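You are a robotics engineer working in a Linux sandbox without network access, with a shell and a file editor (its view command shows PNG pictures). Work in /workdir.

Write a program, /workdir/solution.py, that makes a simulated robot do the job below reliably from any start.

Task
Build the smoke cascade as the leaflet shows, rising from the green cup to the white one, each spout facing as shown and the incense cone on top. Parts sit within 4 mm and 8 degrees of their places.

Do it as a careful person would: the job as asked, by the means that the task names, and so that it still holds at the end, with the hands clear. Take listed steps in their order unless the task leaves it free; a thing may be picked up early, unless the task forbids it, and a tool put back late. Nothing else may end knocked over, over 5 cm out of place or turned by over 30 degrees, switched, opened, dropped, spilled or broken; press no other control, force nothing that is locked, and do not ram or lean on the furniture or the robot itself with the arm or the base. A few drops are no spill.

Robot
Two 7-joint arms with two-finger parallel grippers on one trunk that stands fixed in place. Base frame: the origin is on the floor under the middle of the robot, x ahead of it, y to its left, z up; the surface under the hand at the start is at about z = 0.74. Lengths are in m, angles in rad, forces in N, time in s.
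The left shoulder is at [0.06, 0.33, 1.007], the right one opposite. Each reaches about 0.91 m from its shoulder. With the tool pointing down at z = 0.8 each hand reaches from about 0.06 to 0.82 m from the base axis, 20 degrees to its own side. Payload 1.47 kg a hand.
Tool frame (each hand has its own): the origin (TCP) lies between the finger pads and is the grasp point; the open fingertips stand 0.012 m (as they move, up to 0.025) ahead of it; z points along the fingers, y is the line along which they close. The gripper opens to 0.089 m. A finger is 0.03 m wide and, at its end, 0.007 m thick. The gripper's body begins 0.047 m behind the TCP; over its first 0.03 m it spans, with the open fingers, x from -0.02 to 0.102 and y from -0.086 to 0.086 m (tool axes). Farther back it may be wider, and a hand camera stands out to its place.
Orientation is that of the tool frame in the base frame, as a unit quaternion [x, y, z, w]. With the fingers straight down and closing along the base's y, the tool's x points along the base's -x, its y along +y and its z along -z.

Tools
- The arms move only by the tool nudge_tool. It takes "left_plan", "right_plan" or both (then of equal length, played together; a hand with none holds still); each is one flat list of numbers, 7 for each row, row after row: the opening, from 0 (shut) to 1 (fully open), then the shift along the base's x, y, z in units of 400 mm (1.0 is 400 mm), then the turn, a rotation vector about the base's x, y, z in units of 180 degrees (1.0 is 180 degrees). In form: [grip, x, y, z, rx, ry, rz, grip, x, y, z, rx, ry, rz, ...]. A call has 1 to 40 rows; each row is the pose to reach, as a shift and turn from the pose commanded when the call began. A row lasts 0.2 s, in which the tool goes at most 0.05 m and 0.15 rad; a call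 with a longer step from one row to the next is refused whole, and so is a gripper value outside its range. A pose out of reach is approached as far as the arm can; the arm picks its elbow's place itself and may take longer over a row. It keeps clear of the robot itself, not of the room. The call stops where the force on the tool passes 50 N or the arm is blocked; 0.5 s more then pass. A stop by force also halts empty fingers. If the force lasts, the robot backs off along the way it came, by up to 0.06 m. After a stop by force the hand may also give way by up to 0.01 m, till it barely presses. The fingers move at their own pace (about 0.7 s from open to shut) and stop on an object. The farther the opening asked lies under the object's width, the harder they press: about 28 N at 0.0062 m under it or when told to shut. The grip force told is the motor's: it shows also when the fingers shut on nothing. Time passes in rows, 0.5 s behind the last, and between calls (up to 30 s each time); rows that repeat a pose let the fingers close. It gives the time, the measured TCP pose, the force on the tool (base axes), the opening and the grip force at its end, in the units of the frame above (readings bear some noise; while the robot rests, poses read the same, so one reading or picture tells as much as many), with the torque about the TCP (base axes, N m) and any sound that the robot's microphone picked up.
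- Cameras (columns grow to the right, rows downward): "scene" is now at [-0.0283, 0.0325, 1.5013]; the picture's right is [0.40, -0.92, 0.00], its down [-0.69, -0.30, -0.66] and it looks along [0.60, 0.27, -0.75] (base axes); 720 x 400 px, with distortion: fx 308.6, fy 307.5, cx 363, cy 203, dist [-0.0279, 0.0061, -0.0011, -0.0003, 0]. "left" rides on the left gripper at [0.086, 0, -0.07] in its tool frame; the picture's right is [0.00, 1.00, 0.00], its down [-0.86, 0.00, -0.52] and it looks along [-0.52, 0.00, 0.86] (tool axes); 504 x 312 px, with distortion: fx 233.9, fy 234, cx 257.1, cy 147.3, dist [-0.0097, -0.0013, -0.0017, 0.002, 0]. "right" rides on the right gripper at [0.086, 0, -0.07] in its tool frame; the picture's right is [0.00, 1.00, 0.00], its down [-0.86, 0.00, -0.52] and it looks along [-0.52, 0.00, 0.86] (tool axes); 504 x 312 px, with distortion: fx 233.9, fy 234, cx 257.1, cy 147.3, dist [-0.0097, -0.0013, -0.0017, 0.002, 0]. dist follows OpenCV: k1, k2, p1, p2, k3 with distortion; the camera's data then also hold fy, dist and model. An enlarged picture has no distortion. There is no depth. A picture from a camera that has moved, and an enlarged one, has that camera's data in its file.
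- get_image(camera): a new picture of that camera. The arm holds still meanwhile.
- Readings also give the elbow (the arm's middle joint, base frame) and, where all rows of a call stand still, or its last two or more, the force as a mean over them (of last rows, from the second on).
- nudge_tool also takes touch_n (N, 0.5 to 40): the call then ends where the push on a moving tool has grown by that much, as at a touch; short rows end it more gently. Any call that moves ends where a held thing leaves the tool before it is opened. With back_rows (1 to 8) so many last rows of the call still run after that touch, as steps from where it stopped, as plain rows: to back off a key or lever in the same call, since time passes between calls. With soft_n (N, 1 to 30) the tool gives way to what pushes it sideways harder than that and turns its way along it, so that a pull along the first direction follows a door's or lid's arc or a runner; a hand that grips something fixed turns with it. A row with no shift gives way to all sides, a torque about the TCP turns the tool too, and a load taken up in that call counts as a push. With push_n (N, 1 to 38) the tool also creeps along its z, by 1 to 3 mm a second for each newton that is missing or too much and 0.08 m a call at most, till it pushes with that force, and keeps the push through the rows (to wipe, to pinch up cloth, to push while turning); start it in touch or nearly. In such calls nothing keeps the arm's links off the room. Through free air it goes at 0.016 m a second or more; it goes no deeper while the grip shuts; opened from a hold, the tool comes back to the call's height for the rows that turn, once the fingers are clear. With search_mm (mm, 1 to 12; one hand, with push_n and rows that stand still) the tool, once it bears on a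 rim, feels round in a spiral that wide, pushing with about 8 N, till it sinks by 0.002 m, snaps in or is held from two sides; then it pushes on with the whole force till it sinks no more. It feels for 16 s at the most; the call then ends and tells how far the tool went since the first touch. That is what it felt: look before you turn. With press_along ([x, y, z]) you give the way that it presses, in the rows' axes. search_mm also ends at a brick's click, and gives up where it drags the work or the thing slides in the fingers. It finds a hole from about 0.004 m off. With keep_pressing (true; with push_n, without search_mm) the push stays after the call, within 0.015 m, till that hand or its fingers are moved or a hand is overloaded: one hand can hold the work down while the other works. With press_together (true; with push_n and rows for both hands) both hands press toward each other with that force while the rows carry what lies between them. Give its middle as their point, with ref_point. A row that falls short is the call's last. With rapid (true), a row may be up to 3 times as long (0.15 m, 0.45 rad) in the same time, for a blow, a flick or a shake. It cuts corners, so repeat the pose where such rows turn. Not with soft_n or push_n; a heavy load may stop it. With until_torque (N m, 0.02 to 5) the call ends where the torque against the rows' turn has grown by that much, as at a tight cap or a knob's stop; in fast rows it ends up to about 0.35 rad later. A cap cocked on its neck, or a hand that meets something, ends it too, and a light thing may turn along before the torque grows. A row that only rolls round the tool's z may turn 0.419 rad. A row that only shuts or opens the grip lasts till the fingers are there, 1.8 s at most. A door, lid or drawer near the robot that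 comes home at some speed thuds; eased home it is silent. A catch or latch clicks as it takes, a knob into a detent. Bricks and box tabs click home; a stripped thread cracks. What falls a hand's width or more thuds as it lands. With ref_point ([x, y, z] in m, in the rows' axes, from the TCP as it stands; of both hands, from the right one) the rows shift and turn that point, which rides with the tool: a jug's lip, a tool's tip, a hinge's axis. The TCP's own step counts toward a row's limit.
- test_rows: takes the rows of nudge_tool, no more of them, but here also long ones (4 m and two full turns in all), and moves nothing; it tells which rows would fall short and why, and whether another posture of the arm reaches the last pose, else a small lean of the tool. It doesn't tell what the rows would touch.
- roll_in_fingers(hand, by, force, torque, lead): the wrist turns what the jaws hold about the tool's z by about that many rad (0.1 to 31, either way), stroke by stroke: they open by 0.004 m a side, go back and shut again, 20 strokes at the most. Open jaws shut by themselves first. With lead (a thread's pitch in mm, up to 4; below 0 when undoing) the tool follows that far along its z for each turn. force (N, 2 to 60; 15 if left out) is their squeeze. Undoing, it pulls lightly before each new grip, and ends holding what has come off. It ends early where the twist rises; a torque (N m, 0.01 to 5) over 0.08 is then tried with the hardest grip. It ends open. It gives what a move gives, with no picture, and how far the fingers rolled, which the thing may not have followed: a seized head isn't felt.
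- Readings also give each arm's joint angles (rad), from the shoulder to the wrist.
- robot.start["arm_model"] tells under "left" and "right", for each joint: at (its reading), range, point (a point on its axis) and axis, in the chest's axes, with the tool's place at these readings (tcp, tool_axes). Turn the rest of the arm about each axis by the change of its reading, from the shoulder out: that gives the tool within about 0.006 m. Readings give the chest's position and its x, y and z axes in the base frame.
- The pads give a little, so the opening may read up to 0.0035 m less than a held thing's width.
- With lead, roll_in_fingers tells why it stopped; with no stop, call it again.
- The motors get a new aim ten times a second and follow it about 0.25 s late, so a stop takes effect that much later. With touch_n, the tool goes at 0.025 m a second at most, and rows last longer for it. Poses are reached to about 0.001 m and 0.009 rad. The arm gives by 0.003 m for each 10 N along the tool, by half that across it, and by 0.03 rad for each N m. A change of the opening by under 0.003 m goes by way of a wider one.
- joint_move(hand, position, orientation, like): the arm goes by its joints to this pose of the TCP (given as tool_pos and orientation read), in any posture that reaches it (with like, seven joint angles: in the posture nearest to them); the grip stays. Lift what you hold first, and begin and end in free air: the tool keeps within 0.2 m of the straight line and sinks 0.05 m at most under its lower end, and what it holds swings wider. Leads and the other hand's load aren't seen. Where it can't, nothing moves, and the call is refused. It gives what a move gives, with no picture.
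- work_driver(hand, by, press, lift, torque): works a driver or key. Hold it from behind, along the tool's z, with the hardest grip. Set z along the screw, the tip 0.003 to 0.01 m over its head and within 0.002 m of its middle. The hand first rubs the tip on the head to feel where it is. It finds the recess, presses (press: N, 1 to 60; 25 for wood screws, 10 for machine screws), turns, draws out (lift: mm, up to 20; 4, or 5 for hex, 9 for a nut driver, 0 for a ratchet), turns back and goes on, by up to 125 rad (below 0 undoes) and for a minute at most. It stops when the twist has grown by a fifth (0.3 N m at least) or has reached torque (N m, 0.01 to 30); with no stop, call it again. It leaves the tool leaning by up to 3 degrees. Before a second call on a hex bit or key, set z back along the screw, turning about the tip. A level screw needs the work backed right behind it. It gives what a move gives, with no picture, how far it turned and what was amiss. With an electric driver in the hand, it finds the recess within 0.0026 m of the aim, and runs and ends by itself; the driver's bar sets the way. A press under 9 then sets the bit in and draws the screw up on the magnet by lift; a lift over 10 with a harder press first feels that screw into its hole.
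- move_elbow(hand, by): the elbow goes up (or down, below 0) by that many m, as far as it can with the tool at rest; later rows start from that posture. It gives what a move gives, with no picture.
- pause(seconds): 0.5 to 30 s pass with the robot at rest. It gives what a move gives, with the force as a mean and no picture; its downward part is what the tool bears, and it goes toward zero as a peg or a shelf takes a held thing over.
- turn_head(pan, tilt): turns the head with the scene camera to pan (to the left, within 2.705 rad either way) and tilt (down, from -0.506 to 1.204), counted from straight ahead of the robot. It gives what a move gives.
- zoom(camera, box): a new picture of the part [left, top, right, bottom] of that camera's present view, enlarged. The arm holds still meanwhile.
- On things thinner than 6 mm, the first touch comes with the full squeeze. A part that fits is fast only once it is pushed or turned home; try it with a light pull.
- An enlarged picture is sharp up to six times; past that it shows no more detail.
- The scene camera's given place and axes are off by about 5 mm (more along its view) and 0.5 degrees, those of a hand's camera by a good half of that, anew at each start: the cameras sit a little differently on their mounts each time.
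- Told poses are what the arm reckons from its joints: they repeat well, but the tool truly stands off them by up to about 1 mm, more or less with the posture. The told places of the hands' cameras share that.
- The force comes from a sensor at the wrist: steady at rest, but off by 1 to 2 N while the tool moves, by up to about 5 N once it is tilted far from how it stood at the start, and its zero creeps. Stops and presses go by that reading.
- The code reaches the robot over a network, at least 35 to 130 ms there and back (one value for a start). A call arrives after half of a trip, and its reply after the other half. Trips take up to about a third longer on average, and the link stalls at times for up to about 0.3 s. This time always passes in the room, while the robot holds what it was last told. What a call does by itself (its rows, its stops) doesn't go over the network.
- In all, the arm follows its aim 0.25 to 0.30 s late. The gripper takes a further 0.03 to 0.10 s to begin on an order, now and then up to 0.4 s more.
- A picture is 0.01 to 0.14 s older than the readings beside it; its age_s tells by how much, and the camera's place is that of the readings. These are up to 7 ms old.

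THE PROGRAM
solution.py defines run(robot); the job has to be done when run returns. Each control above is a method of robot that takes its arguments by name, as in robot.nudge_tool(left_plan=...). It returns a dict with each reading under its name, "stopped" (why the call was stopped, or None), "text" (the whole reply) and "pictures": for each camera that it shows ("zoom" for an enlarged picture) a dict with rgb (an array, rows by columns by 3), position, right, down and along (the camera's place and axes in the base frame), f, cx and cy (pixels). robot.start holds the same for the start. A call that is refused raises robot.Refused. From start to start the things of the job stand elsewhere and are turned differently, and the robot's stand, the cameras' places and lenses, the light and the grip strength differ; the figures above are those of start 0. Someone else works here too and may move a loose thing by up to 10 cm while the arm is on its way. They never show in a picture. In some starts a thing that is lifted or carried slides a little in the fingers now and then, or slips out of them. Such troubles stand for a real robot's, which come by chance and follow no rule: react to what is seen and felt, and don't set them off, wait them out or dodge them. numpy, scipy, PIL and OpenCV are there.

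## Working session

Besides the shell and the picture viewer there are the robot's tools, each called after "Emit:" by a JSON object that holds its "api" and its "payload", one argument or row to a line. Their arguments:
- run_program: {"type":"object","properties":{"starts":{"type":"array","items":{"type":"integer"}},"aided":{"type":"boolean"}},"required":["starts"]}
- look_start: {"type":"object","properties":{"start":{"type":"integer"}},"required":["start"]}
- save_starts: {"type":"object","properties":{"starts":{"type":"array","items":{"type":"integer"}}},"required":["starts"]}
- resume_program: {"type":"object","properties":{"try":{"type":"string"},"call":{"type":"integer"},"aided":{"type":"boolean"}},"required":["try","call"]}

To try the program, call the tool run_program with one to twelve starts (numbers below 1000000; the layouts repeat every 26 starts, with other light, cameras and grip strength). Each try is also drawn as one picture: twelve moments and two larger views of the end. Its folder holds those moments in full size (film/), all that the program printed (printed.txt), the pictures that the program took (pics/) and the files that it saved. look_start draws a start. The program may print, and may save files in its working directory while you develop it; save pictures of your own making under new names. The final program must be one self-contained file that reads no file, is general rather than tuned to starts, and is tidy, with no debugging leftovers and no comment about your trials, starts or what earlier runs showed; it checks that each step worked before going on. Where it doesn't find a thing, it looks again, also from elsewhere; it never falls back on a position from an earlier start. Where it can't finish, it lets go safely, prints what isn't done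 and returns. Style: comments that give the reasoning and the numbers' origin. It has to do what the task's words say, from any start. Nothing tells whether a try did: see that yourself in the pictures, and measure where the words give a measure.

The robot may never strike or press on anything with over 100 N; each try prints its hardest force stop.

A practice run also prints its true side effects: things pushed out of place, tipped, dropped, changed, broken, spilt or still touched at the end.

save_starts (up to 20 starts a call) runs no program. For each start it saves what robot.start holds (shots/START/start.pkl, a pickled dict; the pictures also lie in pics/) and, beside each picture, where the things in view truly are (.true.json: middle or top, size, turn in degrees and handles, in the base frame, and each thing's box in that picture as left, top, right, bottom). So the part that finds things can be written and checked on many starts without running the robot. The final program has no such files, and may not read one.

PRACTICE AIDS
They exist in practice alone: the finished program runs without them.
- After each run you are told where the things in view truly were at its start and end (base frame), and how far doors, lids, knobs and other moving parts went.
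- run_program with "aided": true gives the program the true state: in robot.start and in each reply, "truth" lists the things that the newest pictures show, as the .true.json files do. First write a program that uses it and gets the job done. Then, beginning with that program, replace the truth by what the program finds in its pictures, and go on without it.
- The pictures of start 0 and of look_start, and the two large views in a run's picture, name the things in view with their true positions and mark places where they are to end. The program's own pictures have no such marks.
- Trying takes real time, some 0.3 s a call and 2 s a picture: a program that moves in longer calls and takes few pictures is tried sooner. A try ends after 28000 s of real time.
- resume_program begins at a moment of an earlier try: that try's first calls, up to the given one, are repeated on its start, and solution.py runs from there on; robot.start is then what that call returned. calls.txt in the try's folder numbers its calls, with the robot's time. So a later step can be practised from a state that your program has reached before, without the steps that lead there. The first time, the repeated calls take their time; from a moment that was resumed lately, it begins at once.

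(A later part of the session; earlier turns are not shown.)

```bash
cd /workdir/dev; cat src/d_arm.py src/b_models.py
```

```text
# ---------------------------------------------------------------- the arms
# A cloud holds points on the things, with how far each may be off as a fourth column.

WIDEST = 0.0888     # the gripper's full opening, as it reads
SHUT = 0.003        # the least opening at which the fingers don't press on each other
PLAY = 0.0035       # each open finger's distance from a part: more than a close look is off by
SQUEEZE = 0.005     # asked under a part's width: about 20 N, since 0.0062 gives 28 N
SLANT = 48 * DEG    # the most that the tool tilts: from one side to the other it stands a part up
DOWN = pose(turn=(0, np.pi, 0))     # fingers straight down, closing along y
# The hand camera in the tool frame, as the robot tells it.
MOUNT = pose((0.086, 0, -0.0703), (0, -31.13 * DEG, 0)) @ pose(turn=(0, 0, np.pi / 2))


class Trouble(Exception):
    """A step did not work; the message says what was seen or felt."""


def tool_at(point, yaw, tilt=0.0):
    """A tool pose with the fingers down. They point away from the camera's side by tilt,
    and at yaw 0 the camera rides on the robot's side."""
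    return pose(point, (0, 0, yaw)) @ pose(turn=(0, -tilt, 0)) @ DOWN


def pinch(point, yaw, tilt, width, offset, depth):
    """Such a pose that has the point between the pads, offset from their middle and at depth
    from the fingertips."""
    return tool_at(point, yaw, tilt) @ pose((offset, 0, depth - fingertip(width)))


def hull(narrow, wide):
    """Boxes in the tool frame (low and high corners; y for one side) that hold the gripper
    at all openings from narrow to wide. The sizes (mm) are from side views of it."""
    y0, y1, tip = narrow / 2 / MM, wide / 2 / MM, fingertip(narrow) / MM
    boxes = np.array([(-15.5, 15.5, y0, y1 + 7, tip - 40, tip),         # plate
                      (-8, 8, y0, y1 + 14, tip - 50, tip - 8),          # its backing
                      (-15, 15, y0, y1 + 20, -60, tip - 36),            # the linkage, in steps
                      (-15, 15, y0, y1 + 34, -80, tip - 46),
                      (-10, 10, y0, y1 + 53, -90, tip - 53),
                      (-25, 35, -55, 55, -100, -43),                    # body
                      (-42, 42, -55, 55, -250, -100),                   # body and wrist
                      (-60, -30, -20, 20, -122, -82),                   # plug
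                      (70, 115, -16, 16, -102, -62),                    # camera
                      (35, 85, -6, 6, -130, -88)]) * MM                 # its strut
    return boxes[:, 0::2], boxes[:, 1::2]


def lowest(T, boxes):
    """The height over the table of such boxes and their mirror images, at pose T."""
    middle, half = (boxes[1] + boxes[0]) / 2, (boxes[1] - boxes[0]) / 2
    lower_side = middle @ T[2, :3] - 2 * np.maximum(middle[:, 1] * T[2, 1], 0)
    return (lower_side - half @ np.abs(T[2, :3])).min() + T[2, 3] - TABLE


def gap(T, boxes, cloud):
    """Their least distance from a cloud, counted up to 0.03 m, and their height over the table."""
    middles, halves = (boxes[1] + boxes[0]) / 2, (boxes[1] - boxes[0]) / 2
    least, height = 0.03, lowest(T, boxes)
    near = cloud[cloud[:, 2] + cloud[:, 3] > TABLE + height - least]
    x, y, z = apply(inv(T), near[:, :3]).T
    for m, h in zip(middles, halves):
        across = np.maximum(abs(x - m[0]) - h[0], abs(abs(y) - m[1]) - h[1])
        least = np.min(np.maximum(across, abs(z - m[2]) - h[2]) - near[:, 3], initial=least)
    return least, height


def hand_gap(T, narrow, wide, cloud):
    """The same for the gripper. Past 35 degrees of tilt the wrist's joints come low too; they
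    lie 0.19 to 0.32 m behind the TCP and stand out by 0.12 m, to a side that varies."""
    gaps = [gap(T, hull(narrow, wide), cloud)]
    if T[2, 2] > -np.cos(35 * DEG):
        gaps.append(gap(T, np.array([[(-0.12, -0.12, -0.32)], [(0.12, 0.12, -0.19)]]), cloud))
    return np.min(gaps, 0)


def blocked(eye, point, cloud):
    """Whether a cloud comes within 4 mm of the line of sight, short of its last 10 mm."""
    way, to = unit(eye - point), cloud[:, :3] - point
    along = to @ way
    return bool(((along > 0.01) & ((to * to).sum(1) - along ** 2 < 0.004 ** 2)).any())


class Arm:
    def __init__(self, robot, side):
        self.robot, self.side, self.reply = robot, side, robot.start
        self.sign = 1 if side == "left" else -1
        self.shoulder = np.array([0.06, 0.33 * self.sign, 1.007])   # from the robot's description
        # It rests high and out to its side, clear of the other arm and of the head's view.
        self.rest = tool_at((0.26, 0.52 * self.sign, 1.09), 0.76 * self.sign + np.pi)
        self.mount = MOUNT          # the camera's true place on the tool, once measured
        self.offset = np.zeros(3)   # between the tool's place by the camera and by the readings
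        self.aim = self.measured()  # the commanded pose, from which rows are counted
        self.opening = self.width()             # the commanded opening
        self.load, self.grip = None, None       # the held part and its pose in the tool frame
        self.failed = []            # (pose, cost): it didn't get there, or had no view or hold

    # ------------------------------------------------------------ what it feels

    def reading(self, name):
        return self.reply[f"{self.side}_{name}"]

    def width(self):
        return self.reading("width")

    def force(self):
        return np.array(self.reading("wrist_force"))

    def squeezes(self):
        """Empty fingers get to the opening that was asked, and then the motor rests."""
        return self.reading("gripper_force") > 3 and self.width() > self.opening + 0.8 * MM

    def measured(self):
        return pose(self.reading("tool_pos") + self.offset,
                    Rotation.from_quat(self.reading("orientation")).as_rotvec())

    def held(self):
        """The pose of its load."""
        return self.aim @ self.grip

    # ------------------------------------------------------------ what it can do

    def posture(self, T):
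        """The reach to spare at pose T, and the last joint's turn there (0 with the camera on
        the far side). From the arm's model: the wrist lies 0.247 m behind the TCP and 0.076 m
        off the tool's axis, and 0.2 to 0.649 m from the shoulder."""
        z = T[:3, 2]
        span = T[:3, 3] - 0.247 * z - self.shoulder
        out = unit(span - (span @ z) * z)
        reach = norm(span - 0.076 * out)
        return min(0.649 - reach, reach - 0.2), np.arctan2(-out @ T[:3, 1], out @ T[:3, 0])

    def reaches(self, T, spare=0.01):
        """The last joint stops at 3.05 rad; the rest of that is for the elbow's own drift."""
        reach, roll = self.posture(T)
        return reach > spare and abs(roll) < 2.7

    def roll_to(self, T):
        return abs(self.posture(T)[1] - self.posture(self.aim)[1])

    def room(self, T, cloud):
        """The gap of the hand and its load to the things at pose T, and to the table."""
        gaps = [hand_gap(T, self.width(), self.width(), cloud)]
        if self.load:
            gaps.append(gap(T @ self.grip, (self.load.corners[:1], self.load.corners[-1:]), cloud))
        return np.min(gaps, 0)

    def failures_near(self, T):
        return sum(cost for F, cost in self.failed if (apart(T, F) < (0.06, 0.2)).all())

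    def line(self, A, B, step=0.04, turn_step=0.13):
        """Poses on the straight way from A to B, turning the way round that the wrist can.
        The steps stay under a row's limits of 0.05 m and 0.15 rad."""
        def angles(T):
            lean = swing(-UP, T[:3, 2])
            bearing = np.arctan2(*(T[:3, 3] - self.shoulder)[1::-1])
            roll = self.posture(T)[1]
            if abs(roll) > 2.7:     # near half a turn, only the joint's reading tells which way
                joint = -self.sign * self.reading("joint angles")[6]
                roll = joint + wrap(roll - joint)
            return lean, yaw_of(pose(turn=-lean) @ T @ DOWN), bearing - roll

        (lean0, yaw0, free0), (lean1, yaw1, free1) = angles(A), angles(B)
        turn = free1 - free0 + wrap(yaw1 - yaw0 - free1 + free0)
        way, tilt = B[:3, 3] - A[:3, 3], lean1 - lean0
        n = int(max(norm(way) / step, np.hypot(turn, norm(tilt)) / turn_step)) + 1
        return [pose(A[:3, 3] + way * t, lean0 + tilt * t) @ pose(turn=UP * (yaw0 + turn * t))
                @ DOWN for t in np.arange(1, n + 1) / n]

    # ------------------------------------------------------------ moving

    def nudge(self, poses, **options):
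        """One call of nudge_tool, in its units of 0.4 m and half a turn."""
        grip = np.clip(self.opening / WIDEST, 0, 1)
        rows = [(grip, *(T - self.aim)[:3, 3] / 0.4, *turn_between(self.aim, T) / np.pi)
                for T in poses]
        options[f"{self.side}_plan"] = np.ravel(rows).tolist()
        self.reply = self.robot.nudge_tool(**options)

    def move(self, T, step=0.04):
        """Straight to T through free air; the last row is repeated to let the arm settle. Poses
        are reached to 1 mm and 0.01 rad, so five times that means that something is amiss."""
        poses = self.line(self.aim, T, step) + [T]
        for piece in (poses[i:i + 40] for i in range(0, len(poses), 40)):
            self.nudge(piece)
            self.aim, why = piece[-1], self.reply["stopped"]
            if why or (apart(self.measured(), self.aim) > (5 * MM, 0.05)).any():
                self.reply = self.robot.pause(seconds=1)
                self.aim = self.measured()
                if self.load and not self.squeezes():
                    # The stop comes 0.5 s late, by when the hand has gone on by up to 0.1 m.
                    back = (poses[0] - self.aim)[:3, 3]
                    back = unit(back) * min(norm(back), 0.1)
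                    self.load.last = self.load.middle(self.held()) + back
                    raise Trouble(f"the {self.load.name} has slipped out of the fingers")
                self.failed.append((T, 10))
                raise Trouble(f"the {self.side} arm: {why or 'it fell short'}")
            if self.load:
                self.load.last = self.load.middle(self.held())

    def rise(self, by, step=0.04):
        self.move(shifted(self.aim, UP * by), step)

    def ready(self):
        """Goes by its joints to a pose high before the shoulder, with the upper arm straight
        up. On straight ways the elbow wanders, till the first joint may meet its stop."""
        self.reply = self.robot.joint_move(
            hand=self.side, position=[0.53, 0.33 * self.sign, 1.07], orientation=[1, 0, 0, 0],
            like=[0, 0, 0, 1.78, 0, 1.4, 0])
        self.aim = self.measured()

    def lower(self, depth, force):
        """Down by depth or until something pushes back by force; returns what is left of depth."""
        T = shifted(self.aim, -UP * depth)
        self.nudge(self.line(self.aim, T, 3 * MM), touch_n=force)
        left = self.measured()[2, 3] - T[2, 3]
        self.aim = shifted(T, UP * left) if self.reply["stopped"] else T
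        return left

    def ease(self, height, zero):
        """Feels its way straight up or down to a height of the TCP, and returns how far it
        stayed short. Aiming 2.5 mm ahead pushes with 4 to 5 N, and downward it goes on till that
        is resisted. The hand gives way to side forces (counted from zero) by 0.3 mm a newton,
        about as the arm itself does; where it sticks it rocks a little, as with a tight peg."""
        rocking = np.array([(0, 0, 0), (0, 0, 0), (1, 0, 0), (-1.5, 1, 0), (0.5, -2, 0)]) * 0.7 * MM
        way, ahead, stalls = np.sign(height - self.aim[2, 3]), 2.5 * MM, 0
        left = (height - self.measured()[2, 3]) * way
        while left > -ahead * (way < 0) and stalls < (len(rocking) if left > 1.5 * MM else 1):
            side = (self.force() - zero) * [1, 1, 0]
            T = shifted(self.aim, side * 0.3 * MM * (norm(side) > 0.4) + rocking[stalls])
            T[2, 3] = height + way * (ahead - left)
            self.move(T)
            before, left = left, (height - self.measured()[2, 3]) * way
            stalls = stalls + 1 if before - left < 0.6 * MM else 0
        return left

    def open_to(self, width):
        self.opening = min(width, WIDEST)
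        self.nudge([self.aim] * 2)

    # ------------------------------------------------------------ its camera

    def look(self, points):
        """A picture of these points. Its camera data are finer than the tool's readings, so
        the tool's pose is taken from them."""
        box = box_round(self.robot.start["pictures"][self.side], self.aim @ self.mount, points)
        picture = self.robot.zoom(camera=self.side, box=box)["pictures"]["zoom"]
        self.aim = camera_pose(picture) @ inv(MOUNT)
        self.offset = self.aim[:3, 3] - self.reading("tool_pos")
        view = View(picture, self.aim @ self.mount)
        view.hand = [(finger_mesh(self.width(), linkage=True), self.aim)]
        if self.load:
            view.hand.append((self.load.mesh, self.held()))
        return view

    def calibrate(self):
        """Measures how the camera sits on its mount, from the fingers at three openings. It is
        said to be off by about 3 mm and 0.3 degrees; the search goes four times as far."""
        shots, fingers = [], grid((-0.02, 0.02), (-0.05, 0.05), (-0.005, 0.026))
        for width in (0.014, 0.04, 0.066):
            self.open_to(width)
            view = self.look(apply(self.aim, fingers))
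            view.T, view.eye = MOUNT, MOUNT[:3, 3]
            shots.append((view, finger_mesh(self.width()), ()))
        T = best_of(shots, [np.eye(4)], grid(*[np.arange(-13, 14) * MM] * 3), MM)
        T = fit(shots, T, MOUNT, np.r_[[5 * MM] * 3, [0.3 * DEG] * 3], np.eye(4))
        good = np.mean([match(view, mesh, T)[0] for view, mesh, _ in shots]) > 0.35
        if good:
            self.mount = inv(T) @ MOUNT
        return good


# ---------------------------------------------------------------- the kit

TABLE = 0.74                    # the height of the work surface, from the robot's description

# All sizes of the kit are in mm, measured in enlarged pictures of it.
STEM_FOOT = 8.0                 # a stem's foot over the table, in the holder as in the basin
BASIN_FLOOR = 4.0
SOCKET_TOP = 28.0               # the mouths of the basin's sockets
CUP_DEPTH = 11.0                # how far a stem enters a cup's foot
CUP_RIM = 32.3
COLLAR_SEAT = 18.0              # where the collar's foot rests in the white cup
COLLAR_TOP = 27.3
POCKET_FLOOR = 21.3             # where the cone's foot rests in the collar
SLOTS = (-69, -23, 23, 69)      # the holes along the holder
BOARD_FACE = np.array([-0.866, 0, 0.5])     # the leaflet's board leans back by 30 degrees

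# The leaflet's steps, lowest tier first: the stem and its length, its socket in the basin's frame,
# the cup and its radius, and the way its spout faces in that frame. Each of the upper three spouts
# points at the cup below it.
Tier = collections.namedtuple("Tier", "stem length socket cup radius spout")
TIERS = (Tier("shortest", 50, (44, -18), "green", 29.0, -90 * DEG),
         Tier("short", 74, (0, -18), "yellow", 27.2, 0.0),
         Tier("long", 98, (0, 26), "blue", 25.4, -90 * DEG),
         Tier("longest", 122, (-44, 26), "white", 23.6, 0.0))


def basin_mesh():
    """A dish with four round sockets, each with a square hole that widens at its mouth."""
    dish = lathe([(0, 0), (80, 0), (84, 8), (87, 18.5), (86.4, 19.9), (85, 20.5), (83.6, 19.9),
                  (83, 18.5), (78, 8), (72, BASIN_FLOOR), (0, BASIN_FLOOR)], 48)
    sockets = [[circle(16, BASIN_FLOOR, 32, x, y), circle(14.15, SOCKET_TOP, 32, x, y),
                square(8, SOCKET_TOP, 32, x, y), square(6.2, SOCKET_TOP - 2, 32, x, y),
                square(6.2, STEM_FOOT, 32, x, y)] for x, y in (tier.socket for tier in TIERS)]
    return Mesh([dish] + sockets, sharp=40)


def holder_mesh():
    """A wooden block with the mouths of its four holes drawn on top."""
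    mouths = [line for x in SLOTS for line in loop(oblong(8, 8, 24.01)[::2] + [x, 0, 0])]
    return Mesh([block(-95, 95, -25, 25, 0, 24)], mouths)


def leaflet_mesh():
    """A 420 x 300 board with the frames of its pictures, which show better than its own edge."""
    def on_board(y, up, out):
        return (0, y, 3) + up * np.cross((0, 1, 0), BOARD_FACE) + out * BOARD_FACE

    corners = (-210, 0), (-210, 300), (210, 300), (210, 0)
    board = capped([[on_board(y, up, out) for y, up in corners] for out in (-4, 0)])
    frames = [((-200, up), (200, up)) for up in (7, 94.5, 182, 270)]
    frames += [((y, 94.5 if y in (-120, 40) else 7), (y, 270)) for y in range(-200, 201, 80)]
    return Mesh([board], [on_board(y, up, 0.1) for line in frames for y, up in line])


def stem_mesh(length):
    """A bar 12 mm square, with all edges bevelled by 1.2 mm."""
    rings = (oblong(4.8, 4.8, 0), oblong(6, 6, 1.2, 1.2),
             oblong(6, 6, length - 1.2, 1.2), oblong(4.8, 4.8, length))
    return Mesh([capped(rings)], loop(rings[1]) + loop(rings[2]))


def cup_mesh(R):
    """A scalloped bowl of radius R on a foot with a square hole; its spout points along x."""
    def gutter(x, half, low, high):
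        side = [(half, low), (half, high), (half - 2.5, high), (half - 2.5, low + 1.9)]
        return [(x, y, z) for y, z in side] + [(x, -y, z) for y, z in side[::-1]]

    n = 48
    foot = [circle(0, CUP_DEPTH, n), square(6.2, CUP_DEPTH, n), square(6.2, 2, n),
            square(8, 0, n), circle(13.1, 0, n), circle(13.1, 12, n)]
    # Radius, height and the share of the scallops' depth: up the outside and down the inside.
    wall = [(R - 3.5, 19.3, 0.4), (R - 0.3, 24, 0.83), (R, CUP_RIM - 1.1, 1),
            (R - 0.33, CUP_RIM - 0.33, 1), (R - 1.1, CUP_RIM, 1), (R - 1.9, CUP_RIM, 1),
            (R - 2.67, CUP_RIM - 0.33, 1), (R - 3, CUP_RIM - 1.1, 1), (R - 4, 25, 0.6),
            (R - 8, 20, 0), (0, 16, 0)]
    bowl = [circle(r, z, n, lobes=0.07 * share) for r, z, share in wall]
    spout = capped([gutter(R - 3, 6.5, 21.5, 31.35), gutter(R + 11, 5.05, 21.25, 25.2)])
    return Mesh([foot + bowl, spout])


def collar_mesh():
    """A waisted brass sleeve with the cone's pocket on top."""
    return Mesh([lathe([(0, 0), (11.2, 0), (11.2, 2.4), (9.85, 4.2), (9.85, 12.2), (12.05, 15.1),
                        (12.05, COLLAR_TOP), (9.4, COLLAR_TOP), (8.25, COLLAR_TOP - 1.3),
                        (8.25, POCKET_FLOOR), (2.95, POCKET_FLOOR), (2.95, 1)])], sharp=45)


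def cone_mesh():
    return Mesh([lathe([(0, 0), (7.53, 0), (7.53, 17.2), (5.5, 27.5), (1.2, 36.6), (0, 36.6)])])


def fingertip(width):
    """How far ahead of the TCP the fingers end. They swing on links 55 mm long, which gives
    the 12 to 25 mm of the robot's description."""
    return np.sqrt(0.055 ** 2 - (width / 2 - 0.009) ** 2) - 0.0305


def finger_mesh(width, linkage=False):
    """Both fingers in the tool frame, as the hand's camera shows them: the pad, its plate, the
    bar that backs it and, where it only matters what they hide, a block for the linkage."""
    def plate(half, z0, z1, y0, y1, corner):
        x, z, _ = oblong(half, (z1 - z0) / 2, 0, corner, 5).T
        return capped([np.stack([x, np.full(len(x), y), (z0 + z1) / 2 - z], 1) for y in (y0, y1)])

    face, tip = width / 2 / MM, fingertip(width) / MM
    finger = [plate(15.3, tip - 38, tip - 1, face + 0.08, face + 2, 5),
              plate(15.35, tip - 40, tip, face + 2, face + 6.9, 3.5),
              plate(7.4, tip - 50, tip - 8.2, face + 6.9, face + 13.8, 5.5)]
    if linkage:
        finger.append(block(-15, 15, face + 3, face + 45, -80, tip - 34))
    return Mesh(finger + [np.array(stack) * [-1, -1, 1] for stack in finger])
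```

```bash
cd /workdir/dev; cat d.sh; ls ../runs | tail -12; ./d.sh 053_start132 | tail -60
```

```text
#!/bin/bash
# d.sh RUN [from to]
f=$(ls -d /workdir/runs/$1* | awk '{print length, $0}' | sort -n | head -1 | cut -d" " -f2)/dev.txt
awk -v a=${2:-0} -v b=${3:-9999} '$1>=a && $1<=b' $f | sed 's/  */ /g; s/\[ /[/g; s/ \]/]/g; s/truetilt/tt/; s/foot(tool)//; s/True/T/' | cut -c1-170
049_start131
050_start131
051_start131
052_start131
053_start132
053_start133
053_start134
053_start135
053_start136
053_start137
053_start138
053_start139
1614.4 #792 v262 track basin T m0.89 sh0.23 d[-0.1 -0.2] -0.1 err [-0.7 0.5 1.] 0.2 tt 0
1614.4 #792 v263 pin collar False 2.6s lean129 up67.9 84:0.20 129:0.25 84:0.00 88:0.11 173:0.13 78:0.15 115:0.02 50:0.09 129:0.17
1619.5 #794 v265 find collar T 2.2s lean97 
1623.0 #796 v266 track basin T m0.88 sh0.33 d[0. 0.1] 0.1 err [-0.6 0.6 1.] 0.3 tt 0
1628.0 #798 v267 track basin False m0.84 sh0.04 d[-0.3 0.4] 0.2 err [-1. 1. 1.] 0.5 tt 0
1628.0 #798 v268 pin collar False 2.3s lean129 up91.0 95:0.12 152:0.17 129:0.21 177:0.15 91:0.17 89:0.12 119:0.07 38:0.12 9:0.10
1632.8 #800 v270 find collar False 1.4s 
1642.0 #802 v271 find collar False 1.4s 
1651.1 #809 v275 find collar False 5.1s 
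1661.8 #812 v276 find collar T 4.8s lean173 
1667.7 #814 v277 track basin T m0.85 sh0.35 d[-0.1 -0.1] -1.0 err [-0.8 0.5 1.] -0.7 tt 0
1674.1 #816 v278 track basin False m0.00 sh0.00 d[-0.3 0.] 1.1 err [-1. 0.5 1.] 0.4 tt 0
1674.1 #816 v279 pin collar False 2.3s lean133 up89.8 175:0.17 150:0.22 120:0.12 26:0.15 45:0.17 155:0.16 142:0.19 133:0.28 127:0.16
1679.9 #818 v281 find collar False 2.3s 
1684.8 #820 v282 find collar False 0.7s 
1688.2 #822 v283 find collar False 0.8s 
1691.5 #824 v284 find collar False 0.7s 
1703.8 #828 v285 find collar False 0.8s 
1707.4 #830 v286 find collar False 0.6s 
1718.5 #834 v287 find collar False 0.7s 
1722.7 #836 v288 find collar False 0.6s 
1732.0 #840 v289 find collar False 0.8s 
1738.2 #842 v290 find collar False 0.9s 
1742.0 #844 v291 find collar False 0.7s 
1751.1 #848 v292 find collar False 0.6s 
1757.1 #850 v293 find collar False 0.7s 
1760.7 #852 v294 find collar False 0.6s 
1760.7 #852 PRINT Trying again: the collar is not to be seen.
1760.7 #852 STATE
1764.9 #854 v295 track basin False m0.00 sh0.00 d[-0.1 0.4] 1.2 err [-0.9 0.8 1.] 0.5 tt 0
1770.1 #856 v296 track basin T m0.93 sh0.27 d[-0. 0.2] 0.8 err [-0.8 0.7 1.] 0.1 tt 0
1770.1 #856 v297 pin collar False 2.3s lean173 up88.9 173:0.23 150:0.23 26:0.20 155:0.22 18:0.21 138:0.13 162:0.22 77:0.18 143:0.17
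1774.3 #858 v299 find collar T 2.2s lean83 
1778.2 #860 v300 track basin T m0.90 sh0.31 d[-0.1 0.1] 0.2 err [-0.9 0.8 1.] 0.3 tt 0
1783.2 #862 v301 track basin False m0.72 sh0.04 d[0.1 0.3] -0.1 err [-0.7 1. 1.] 0.2 tt 0
1783.2 #862 v302 pin collar False 2.4s lean140 up80.9 95:0.21 140:0.27 96:0.27 154:0.23 175:0.14 86:0.12 44:0.15 130:0.12 92:0.27
1788.0 #864 v304 find collar False 1.4s 
1797.3 #866 v305 find collar False 1.5s 
1806.5 #873 v309 find collar False 5.6s 
1817.0 #876 v310 find collar T 6.1s lean91 
1824.1 #878 v311 track basin T m0.85 sh0.30 d[0. -0.1] -0.0 err [-0.8 0.7 1.] 0.3 tt 0
1829.8 #880 v312 track basin False m0.67 sh0.10 d[0.1 -0.2] -0.3 err [-0.7 0.5 1.] 0.0 tt 0
1829.8 #880 v313 pin collar False 2.5s lean133 up88.6 88:0.23 133:0.34 84:0.33 88:0.27 167:0.16 119:0.25 48:0.26 71:0.11 111:0.27
1835.2 #882 v315 find collar False 1.3s 
1839.0 #884 v316 find collar False 1.0s 
1842.5 #886 v317 find collar False 0.9s 
1845.9 #888 v318 find collar False 1.0s 
1861.0 #892 v319 find collar False 0.8s 
1865.3 #894 v320 find collar False 0.7s 
1877.4 #898 v321 find collar False 0.8s 
1880.9 #900 v322 find collar False 0.8s 
1890.4 #904 v323 find collar False 0.9s 
1896.7 #906 v324 find collar False 1.0s 
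1906.1 #910 v325 find collar False 0.7s 
1915.3 #914 v326 find collar False 0.8s 
1927.3 #918 v327 find collar False 0.8s 
1931.1 #920 v328 find collar False 0.7s 
1931.1 #920 PRINT Stopped: the collar is not to be seen.
1936.0 #921 PRINT Not fitted: collar, incense cone.
1936.0 #921 real 1958
```

```bash
cd /workdir/dev; cat x11.py; cat mk.sh; cat z_dev.py | head -120
```

```text
# deliberate drops on the way: every part once, at a random distance after lift-off
import random
DROP_P=0.3; DROP_MAX=0.22
def _drops(robot): 
    if 'rnd' not in _D: _D['rnd']=random.Random(int(sum(robot.start['left_joint angles'])*1e4)+SEED); _D['drop']={}
    return _D['rnd']
SEED=21
@_wrap(Arm,'move')
def _(f,s,T,step=0.04):
    r=_drops(s.robot); p=s.load
    if p is not None:
        D=_D['drop']
        if p.name not in D: D[p.name]=r.uniform(0.04,0.11) if r.random()<DROP_P else -1
        poses=s.line(s.aim,T,step); c=_D['b'].bench.basin.middle()
        ks=[k for k,P in enumerate(poses) if norm((p.middle(P@s.grip)-c)[:2])<D[p.name]]
        if ks and step==0.04:
            k=max(ks[0]-1,0); D[p.name]=-1; poses=(poses+[T]*3)[:k+3]
            v=np.ravel([(s.opening/WIDEST,*(P-s.aim)[:3,3]/0.4,*turn_between(s.aim,P)/np.pi) for P in poses]).tolist(); rows={s.side+'_plan':v}
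            for i in range(k,len(poses)): v[7*i]=min(1,(s.width()+0.008)/WIDEST)
            s.reply=s.robot.nudge_tool(**rows); s.aim=poses[-1]; s.robot.pause(seconds=1); s.open_to(s.opening)
            P=poses[k]@s.grip; p.last=p.middle(P); _log('DROP',p.name,'at',p.last*1000,'basin',norm((p.last-_D['b'].bench.basin.middle())[:2])*1000)
            raise Trouble('dropped')
    return f(s,T,step)
@_wrap(Builder,'insert')
def _(f,s,arm):
    try: return f(s,arm)
    finally: _D['drop'][arm.load.name if arm.load else '']=-1
@_wrap(Arm,'ease')
def _(f,s,*a): _D['drop'][s.load.name]=-1; return f(s,*a)
_print0=_print
def _print(*a):
    if 'dropped' not in a[-1]: _print0(*[str(x)[:110] for x in a])
#!/bin/bash
cd /workdir/dev
if [ "$1" = final ]; then cat src/[a-y]_*.py > ../solution.py; else cat src/[a-y]_*.py z_dev.py $1 > ../solution.py; fi
python3 -m py_compile ../solution.py && wc -l ../solution.py


# ================================================================ development only
import pickle,time,traceback
np.set_printoptions(precision=1,suppress=True,linewidth=220)
_D={'txt':[],'calls':[],'vis':[],'truth':[],'states':{},'t':0,'b':None}
def _log(*a): _D['txt'].append(f"{_D['t']:6.1f} #{len(_D['calls'])} "+' '.join(str(x) for x in a))
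def _six(T): return np.r_[T[:3,3]*1000,turn_between(np.eye(4),T)/DEG]
_print=print
def print(*a): _log('PRINT',*a); _print(f"[{_D['t']:.0f}s]",*a)
def _pack(r): return {**r,'pictures':{k:{**v,'rgb':cv2.imencode('.png',v['rgb'])[1]} for k,v in r.get('pictures',{}).items()}}
class _Rec:
    def __init__(s,robot): _D['tape']=[_pack(robot.start)]; s.robot=robot; s.start=robot.start; s.Refused=robot.Refused
    def __getattr__(s,n):
        def f(**kw):
            r=getattr(s.robot,n)(**kw); _D['tape'].append((n,kw,_pack(r))); _D['calls'].append((n,kw,{k:v for k,v in r.items() if k!='pictures'})); _D['t']=r.get('time',_D['t'])
            if 'truth' in r: _D['truth']=r['truth']
            for l in r['text'].split('\n'):
                if any(w in l for w in('sound','heard','thud','click','crack')): _log('TEXT',l)
            if r.get('stopped') and 'as much as was asked' not in r['stopped']: _log('STOP',r['stopped'])
            return r
        return f
def _true(t,T):
    for x in _D['truth']:
        if x['name'].replace(' spouted','').replace('black ','').replace('brass cone ','')==t.name and norm(np.array(x['centre'])-t.middle(T))<0.15:
            if t.name=='leaflet': return ''
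            return f"err {(apply(T,t.corners.mean(0))-x['centre'])*1000} {wrap(yaw_of(T)-x['yaw']*DEG,t.period or 1e-9)/DEG:.1f} truetilt {x['tilt']}"
    return ''
def _snap(kind,view,name,extra=None):
    B=_D['b'].bench; a=_D['b'].arm
    _D['vis'].append(dict(kind=kind,name=name,png=cv2.imencode('.png',view.rgb.astype(np.uint8))[1],T=view.T,f=view.f,c=view.centre,t=_D['t'],
        state={t.name:(t.pose,t.doubt,t.on and t.on.name) for t in B.things},hand=view.hand and dict(width=a.width(),aim=a.aim,load=a.load and a.load.name,grip=a.grip),truth=_D['truth'],extra=extra))
    return _D['vis'][-1]
def _wrap(cls,name):
    def deco(g):
        f=getattr(cls,name); setattr(cls,name,lambda *a,**k:g(f,*a,**k))
    return deco
@_wrap(Bench,'settle')
def _(f,*a): _D['settle']=f(*a); return _D['settle']
@_wrap(Bench,'track')
def _(f,s,view,t,*a):
    d=_snap('track',view,t.name); P=t.pose; r=f(s,view,t,*a); T,sc,sh=_D['settle']; d['out']=t.pose if r else T
    _log(f"v{len(_D['vis'])-1} track {t.name} {r} m{sc:.2f} sh{sh:.2f} d{(t.top(d['out'])-t.top(P))[:2]*1000} {turn_between(P,d['out'])[2]/DEG:.1f}",_true(t,d['out'])); return r
@_wrap(Bench,'find')
def _(f,s,views,t,c,reach,*k):
    ds=[_snap('find',v,t.name,(c,reach)) for v in views] if k or t.name in('basin','leaflet','stem holder') else []
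    t0=time.time(); r=f(s,views,t,c,reach,*k)
    for d in ds: d['out']=t.pose if r else None
    _log(f"v{len(_D['vis'])-1} find {t.name} {r} {time.time()-t0:.1f}s",f"lean{lean_of(t.pose)/DEG:.0f} "+_true(t,t.pose) if r else ''); return r
@_wrap(Bench,'tumble')
def _(f,*a): r=f(*a); _D.setdefault('tumbles',[]).append(r); return r
@_wrap(Bench,'pin_down')
def _(f,s,views,t):
    ds=[_snap('pin',v,t.name) for v in views]; t0=time.time(); _D['tumbles']=[]; r=f(s,views,t); T=t.pose if r else max(_D['tumbles'],key=lambda x:x[1])[0]
    for d in ds: d['out']=T
    _log(f"v{len(_D['vis'])-2} pin {t.name} {r} {time.time()-t0:.1f}s lean{lean_of(T)/DEG:.0f} up{(T-t.laid(T))[2,3]*1000:.1f}",_true(t,T),' '.join(f'{lean_of(P)/DEG:.0f}:{m:.2f}' for P,m in _D['tumbles'])); return r
@_wrap(Builder,'check_grip')
def _(f,s,arm,view,**k):
    d=_snap('grip',view,arm.load.name); G=arm.grip; d['out']=arm.aim@G; f(s,arm,view,**k); d['out']=arm.aim@arm.grip; p=arm.load
    _log(f"v{len(_D['vis'])-1} grip {p.name} w{arm.width()*1000:.1f} m{match(view,p.mesh,d['out'],view.hand[:-1])[0]:.2f} foot(tool){(arm.grip-G)[:3,3]*1000} {turn_between(G,arm.grip)/DEG}",_true(p,d['out']))
def _plan(f,s,p,*a):
    t0=time.time(); r=f(s,p,*a)
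    if r is NO_PLAN: _log('PLAN',p.name,'NONE',f"{time.time()-t0:.1f}s"); return r
    T=r.start@r.hold; tl=lambda T:round(np.arcsin(-T[2,0])/DEG)
    _log(f"PLAN {p.name} {r.arm.side} c{r.cost:.1f} w{r.width*1000:.0f} tilt{tl(T)} post{np.array(r.arm.posture(T))*[1000,1]}",'' if r.place is None else f"-> {r.place[:2,3]*1000} tilt{tl(r.place@r.hold)} lean{lean_of(r.place)/DEG:.0f}",f"{time.time()-t0:.1f}s"); return r
_wrap(Builder,'plan')(_plan); _wrap(Builder,'plan_turn')(_plan)
@_wrap(Bench,'in_place')
def _(f,s,views,p):
    r=f(s,views,p); m,h=np.array([match(v,p.mesh,p.pose,s.blockers(v,p,p.pose)) for v in views]).T
    _log('AUDIT',len(views),p.name,r,f"{m@h/(h.sum()+1e-9):.2f}/{h.sum():.1f}"); return r
@_wrap(Arm,'lower')
def _(f,s,depth,force):
    r=f(s,depth,force); _log(f"lower {depth*1000:.1f} left {r*1000:.1f} F{s.reading('wrist_force')} {'touch' if s.reply['stopped'] else ''} side{s.aim[:3,:2].T@(s.measured()-s.aim)[:3,3]*1000}"); return r
@_wrap(Arm,'ease')
def _(f,s,h,zero):
    n=len(_D['calls']); A=s.aim; r=f(s,h,zero); C=[c[2] for c in _D['calls'][n:]]
    _log(f"ease left {r*1000:.1f} side{A[:3,:2].T@(s.aim-A)[:3,3]*1000}",' '.join(f"{(c[s.side+'_tool_pos'][2]+s.offset[2]-h)*1000:.0f}"+(f"/{norm(c[s.side+'_wrist_force']-zero):.0f}" if norm(c[s.side+'_wrist_force']-zero)>1.5 else '') for c in C)); return r
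def _state(b):
    return dict(things={t.name:(t.pose,t.doubt,t.on and t.on.name,t.last) for t in b.bench.things},spots=b.spots,origins={p.name:p.origin for p in b.bench.parts},arm=b.arm and b.arm.side,
        arms=[dict(mount=a.mount,offset=a.offset,aim=a.aim,opening=a.opening,grip=a.grip,reply={k:v for k,v in a.reply.items() if k!='pictures'},load=a.load and a.load.name) for a in b.arms],
        cams={k:{**v,'rgb':np.zeros(v['rgb'].shape,bool)} for k,v in b.robot.start['pictures'].items()})
@_wrap(Builder,'recover')
def _(f,s,*a,**k): _D['states'][len(_D['calls'])]=_state(s); _log('STATE'); return f(s,*a,**k)
@_wrap(Builder,'advance')
def _(f,s,*a): _D['states'][len(_D['calls'])]=_state(s); return f(s,*a)
@_wrap(Arm,'move')
def _(f,s,T,*a,**k):
    try: f(s,T,*a,**k)
    except Trouble: _log('MOVEFAIL',_six(T),_six(s.aim),s.reading('joint angles'),s.posture(T)); raise
    if norm(np.array(s.reading('wrist_force')))>8: _log('FORCE',s.reading('wrist_force'))
@_wrap(Arm,'calibrate')
def _(f,s): r=f(s); _log('calib',s.side,r,_six(inv(MOUNT)@s.mount)); return r
def _tb(f,s,*a):
    try: return f(s,*a)
    except (Trouble,StopIteration): raise
    except Exception: _log(traceback.format_exc()); _print(traceback.format_exc()[-600:]); raise
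for _n in('survey','build'): _wrap(Builder,_n)(_tb)
@_wrap(Builder,'__init__')
def _(f,s,robot): _D['b']=s; f(s,robot)
_run=run
def run(robot):
    t0=time.time()
    try: _run(_Rec(robot))
    except Exception: _log(traceback.format_exc()); _print(traceback.format_exc()[-600:])
    finally:
        _log('real',round(time.time()-t0)); open('dev.txt','w').write('\n'.join(_D['txt'])+'\n'); pickle.dump({k:_D[k] for k in('calls','vis','states')},open('log.pkl','wb')); pickle.dump(_D['tape'],open('tape.pkl','wb'))
@_wrap(Builder,'drag')
def _(f,s,p,arm,T,sh): _log('PLAN drag',p.name,arm.side,sh*1000); return f(s,p,arm,T,sh)
@_wrap(Builder,'tow')
def _(f,s,p,plan,sh): _log('PLAN tow by',p.name,plan.arm.side,f'c{plan.cost:.1f}',sh*1000); return f(s,p,plan,sh)
```

```bash
cd /workdir/dev; for r in 132 136; do echo == $r; ./d.sh 053_start$r | grep -E "PLAN|PRINT|DROP|TEXT|STOP" | head -60 | cut -c1-130; done
```

```text
== 132
 59.7 #37 PLAN shortest stem left c0.7 w12 tilt0 post[40.3 0.8] 0.0s
 96.9 #68 PLAN green cup right c0.8 w55 tilt0 post[152.6 -1.5] 0.0s
 139.8 #96 PLAN short stem left c2.1 w12 tilt-8 post[113.6 1.] 0.1s
 160.0 #106 TEXT heard: thud
 162.8 #108 DROP short stem at [654. 99.9 870.9] basin 104.42860394343228
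 162.8 #108 PRINT Trying again: dropped.
 183.9 #118 PLAN short stem left c1.7 w12 tilt-8 post[94.8 1.5] 0.2s
 220.1 #147 PLAN yellow cup left c0.9 w52 tilt-8 post[198.1 -0.4] 0.1s
 249.4 #172 PLAN long stem left c2.5 w12 tilt-16 post[52.4 -0.8] 0.4s
 291.4 #205 PLAN blue cup right c1.5 w48 tilt-8 post[140.1 0.5] 0.0s
 317.1 #218 DROP blue cup at [651. -75.7 886.2] basin 76.9898723916944
 317.1 #218 PRINT Trying again: dropped.
 342.0 #224 PLAN blue cup right c4.2 w51 tilt30 post[198.2 2.1] -> [480. -80.] tilt-28 lean0 2.9s
 387.3 #247 PLAN blue cup right c1.0 w48 tilt8 post[210.7 0.9] 0.1s
 415.8 #271 PLAN longest stem left c3.9 w12 tilt-24 post[140.2 -0.8] 0.2s
 437.6 #281 TEXT heard: thud
 440.4 #283 DROP longest stem at [715.8 82.9 919.6] basin 95.85849689313217
 440.4 #283 PRINT Trying again: dropped.
 452.2 #289 PLAN longest stem left c9.1 w12 tilt-48 post[111.1 1.2] -> [560. 160.] tilt42 lean0 1.6s
 494.5 #309 PLAN longest stem right c2.8 w12 tilt-16 post[72.6 -0.6] 0.2s
 539.1 #339 PLAN white cup right c1.7 w45 tilt-16 post[218.8 -0.8] 0.1s
 558.9 #352 DROP white cup at [583.7 6.2 886.5] basin 88.99139722967679
 558.9 #352 PRINT Trying again: dropped.
 628.6 #370 PLAN white cup left c4.2 w47 tilt-36 post[155. -0.4] -> [480. -40.] tilt24 lean0 3.4s
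 681.4 #393 PLAN white cup right c3.0 w45 tilt-16 post[207.2 -1.7] 0.1s
 705.2 #403 STOP stopped in row 1 (right hand): the held thing left the tool; the commanded pose is now the measured one
 706.8 #404 PRINT Trying again: the white cup has slipped out of the fingers.
 714.5 #409 PLAN white cup right c3.5 w58 tilt30 post[56.7 -0.4] -> [480. -40.] tilt-31 lean0 1.9s
 754.3 #430 PLAN white cup right c1.8 w45 tilt-16 post[184.5 -2.] 0.1s
 786.0 #455 PLAN collar right c4.2 w24 tilt-16 post[129. -0.1] 7.2s
 805.1 #465 TEXT heard: thud
 805.1 #465 STOP stopped in row 8 (right hand): the held thing left the tool; the commanded pose is now the measured one
 806.6 #466 TEXT heard: thud
 806.6 #466 PRINT Trying again: the collar has slipped out of the fingers.
 919.7 #516 PRINT Trying again: the collar is not to be seen.
1097.7 #588 PRINT Trying again: the collar is not to be seen.
1277.2 #656 PRINT Trying again: the collar is not to be seen.
1435.8 #720 PRINT Trying again: the collar is not to be seen.
1606.0 #788 PRINT Trying again: the collar is not to be seen.
1760.7 #852 PRINT Trying again: the collar is not to be seen.
1931.1 #920 PRINT Stopped: the collar is not to be seen.
1936.0 #921 PRINT Not fitted: collar, incense cone.
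== 136
 50.5 #35 PLAN shortest stem left c0.2 w12 tilt0 post[134.9 1.5] 0.0s
 72.6 #48 DROP shortest stem at [556.8 139. 818.5] basin 63.00505243312267
 72.6 #48 PRINT Trying again: dropped.
 83.8 #54 PLAN shortest stem left c52.1 w12 tilt0 post[185.5 1.3] -> [427.5 -18.3] tilt0 lean90 5.9s
 124.2 #72 PLAN shortest stem right c7.5 w12 tilt-48 post[222.5 -1.9] -> [440. -40.] tilt42 lean0 2.8s
 163.3 #88 PLAN shortest stem right c0.1 w12 tilt0 post[204. 1.7] 0.0s
 204.7 #122 PLAN green cup right c0.1 w55 tilt0 post[141.1 -0.5] 0.0s
 222.7 #133 DROP green cup at [559.2 -28.6 826.] basin 106.64590878988618
 222.7 #133 PRINT Trying again: dropped.
 241.5 #139 PLAN green cup right c4.1 w69 tilt-24 post[58.1 -2.4] -> [440. -40.] tilt28 lean0 4.2s
 287.2 #160 PLAN green cup right c0.1 w55 tilt0 post[204.1 -0.] 0.0s
 317.6 #185 PLAN short stem left c1.5 w12 tilt0 post[133.4 -1.5] 0.0s
 357.2 #213 PLAN yellow cup left c0.3 w52 tilt0 post[134.4 0.2] 0.0s
 375.3 #223 TEXT heard: thud
 378.2 #225 DROP yellow cup at [541.8 180. 855.3] basin 104.12999820944108
 378.2 #225 PRINT Trying again: dropped.
 391.0 #231 PLAN yellow cup left c4.8 w54 tilt6 post[209.1 -1.3] -> [440. -40.] tilt-48 lean0 1.4s
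 438.6 #252 PLAN yellow cup left c0.4 w52 tilt0 post[192.2 0.2] 0.0s
 469.7 #275 PLAN long stem left c0.8 w12 tilt0 post[123.2 -1.7] 0.0s
 508.9 #306 PLAN blue cup left c0.1 w48 tilt0 post[146.3 -1.6] 0.0s
 522.9 #314 TEXT heard: thud
 522.9 #314 STOP stopped in row 3 (left hand): the held thing left the tool; the commanded pose is now the measured one
 524.5 #315 PRINT Trying again: the blue cup has slipped out of the fingers.
 597.4 #337 PLAN blue cup right c34.4 w26 tilt48 post[78. 1.6] -> [400.1 -16.1] tilt-48 lean85 9.4s
 648.3 #357 PLAN blue cup right c2.5 w51 tilt18 post[173.4 -0.7] -> [400. -0.] tilt-20 lean0 2.8s
 687.0 #375 PLAN blue cup right c0.3 w48 tilt0 post[199.8 0.6] 0.0s
 719.8 #398 PLAN longest stem left c1.1 w12 tilt0 post[125.9 -0.] 0.0s
 749.0 #411 DROP longest stem at [535.3 173.4 859.5] basin 96.8320370576447
 749.0 #411 PRINT Trying again: dropped.
 760.5 #417 PLAN longest stem right c7.4 w12 tilt-42 post[67.4 1.2] -> [640. -200.] tilt48 lean0 1.5s
 811.2 #440 PLAN longest stem right c1.9 w12 tilt-8 post[112.9 1.8] 0.2s
 868.5 #483 PLAN white cup left c0.7 w45 tilt0 post[216.9 0.8] 0.0s
 891.7 #494 TEXT heard: thud
 894.6 #496 DROP white cup at [563.4 160.2 925.1] basin 84.09249253375766
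 894.6 #496 PRINT Trying again: dropped.
 936.2 #506 PLAN white cup left c1.8 w45 tilt8 post[210.1 -1.7] 0.0s
 986.8 #540 PLAN collar right c5.3 w24 tilt-16 post[22.6 -0.7] 0.5s
1001.4 #549 TEXT heard: thud
1001.4 #549 STOP stopped in row 5 (right hand): the held thing left the tool; the commanded pose is now the measured one
1003.0 #550 PRINT Trying again: the collar has slipped out of the fingers.
1029.6 #565 PLAN collar right c2.2 w24 tilt-8 post[50.6 1.2] 0.5s
1044.9 #573 STOP stopped in row 3 (right hand): the held thing left the tool; the commanded pose is now the measured one
1046.5 #574 PRINT Trying again: the collar has slipped out of the fingers.
1160.4 #631 PRINT Trying again: the collar is not to be seen.
1357.4 #707 PRINT Trying again: the collar is not to be seen.
1491.5 #768 PRINT Trying again: the collar is not to be seen.
1664.3 #838 PRINT Trying again: the collar is not to be seen.
1802.7 #899 PRINT Trying again: the collar is not to be seen.
1974.5 #972 PRINT Stopped: the collar is not to be seen.
1978.9 #973 PRINT Not fitted: collar, incense cone.
```

```bash
cd /workdir/dev; cat hist.py; ./d.sh 053_start132 780 830; python3 hist.py 053_start132 "brass cone collar" | tail -22; python3 hist.py 053_start136 "brass cone collar" | tail -22
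```

```text
# true moves of things over a run
from lib import *
L=load(sys.argv[1]); last={}
for i,(n,kw,r) in enumerate(L['calls']):
    for x in r.get('truth',[]):
        if any(w in x['name'] for w in sys.argv[2:]):
            c=np.array(x['centre']); 
            if x['name'] not in last or norm(c-last[x['name']])>0.003: print(i,r['time'],x['name'],c*1000,x['tilt']); last[x['name']]=c
 782.0 #450 ease left 0.2 side[-4.3 -0.1] 11 9 6 4 2 0 0/3
 783.0 #452 v96 grip white cup w45.2 m0.72 [-0.1 -0. -0.1] [-0. -0.1 0.] err [0.4 1.1 0.8] 0.3 tt 0
 786.0 #455 v97 track basin T m0.64 sh0.21 d[0.4 -0.] 0.4 err [-0.4 0.5 1.] 0.6 tt 0
 786.0 #455 PLAN collar right c4.2 w24 tilt-16 post[129. -0.1] 7.2s
 795.2 #459 v98 track collar T m0.80 sh1.00 d[-0.6 -0.8] -0.0 err [-1.1 0.2 0.6] -0.0 tt 0
 798.7 #461 lower 25.0 left -0.1 F[-0.6, 0.1, 0.1] side[0.2 0.7]
 805.1 #465 TEXT heard: thud
 805.1 #465 STOP stopped in row 8 (right hand): the held thing left the tool; the commanded pose is now the measured one
 806.6 #466 TEXT heard: thud
 806.6 #466 MOVEFAIL [713.3 -23.9 975. -165.6 -52.3 -23.3] [653.3 -66.5 936.7 -167.7 -47.5 -22.9] [0.204, 0.452, 0.244, 1.625, -0.094, 0.81, -0.086] (np.float64(0.0389887
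 806.6 #466 PRINT Trying again: the collar has slipped out of the fingers.
 806.6 #466 STATE
 808.3 #468 v99 find collar False 1.8s 
 813.9 #470 v100 find collar False 1.0s 
 822.2 #472 v101 find collar False 1.0s 
 827.9 #479 v105 find collar False 8.9s 
0 1.9 brass cone collar [ 501. -174.  753.] 0
462 801.5 brass cone collar [ 501. -174.  782.] 0
463 803.1 brass cone collar [ 501. -174.  807.] 0
464 805.1 brass cone collar [408. -71. 135.] 74
465 806.6 brass cone collar [ 506. -111.   11.] 89
0 1.8 brass cone collar [ 802. -201.  753.] 0
547 998.5 brass cone collar [ 802. -200.  781.] 0
548 1001.4 brass cone collar [ 739. -215.  753.] 0
571 1042.3 brass cone collar [ 738. -215.  782.] 0
572 1044.9 brass cone collar [ 812. -128.  751.] 89
```

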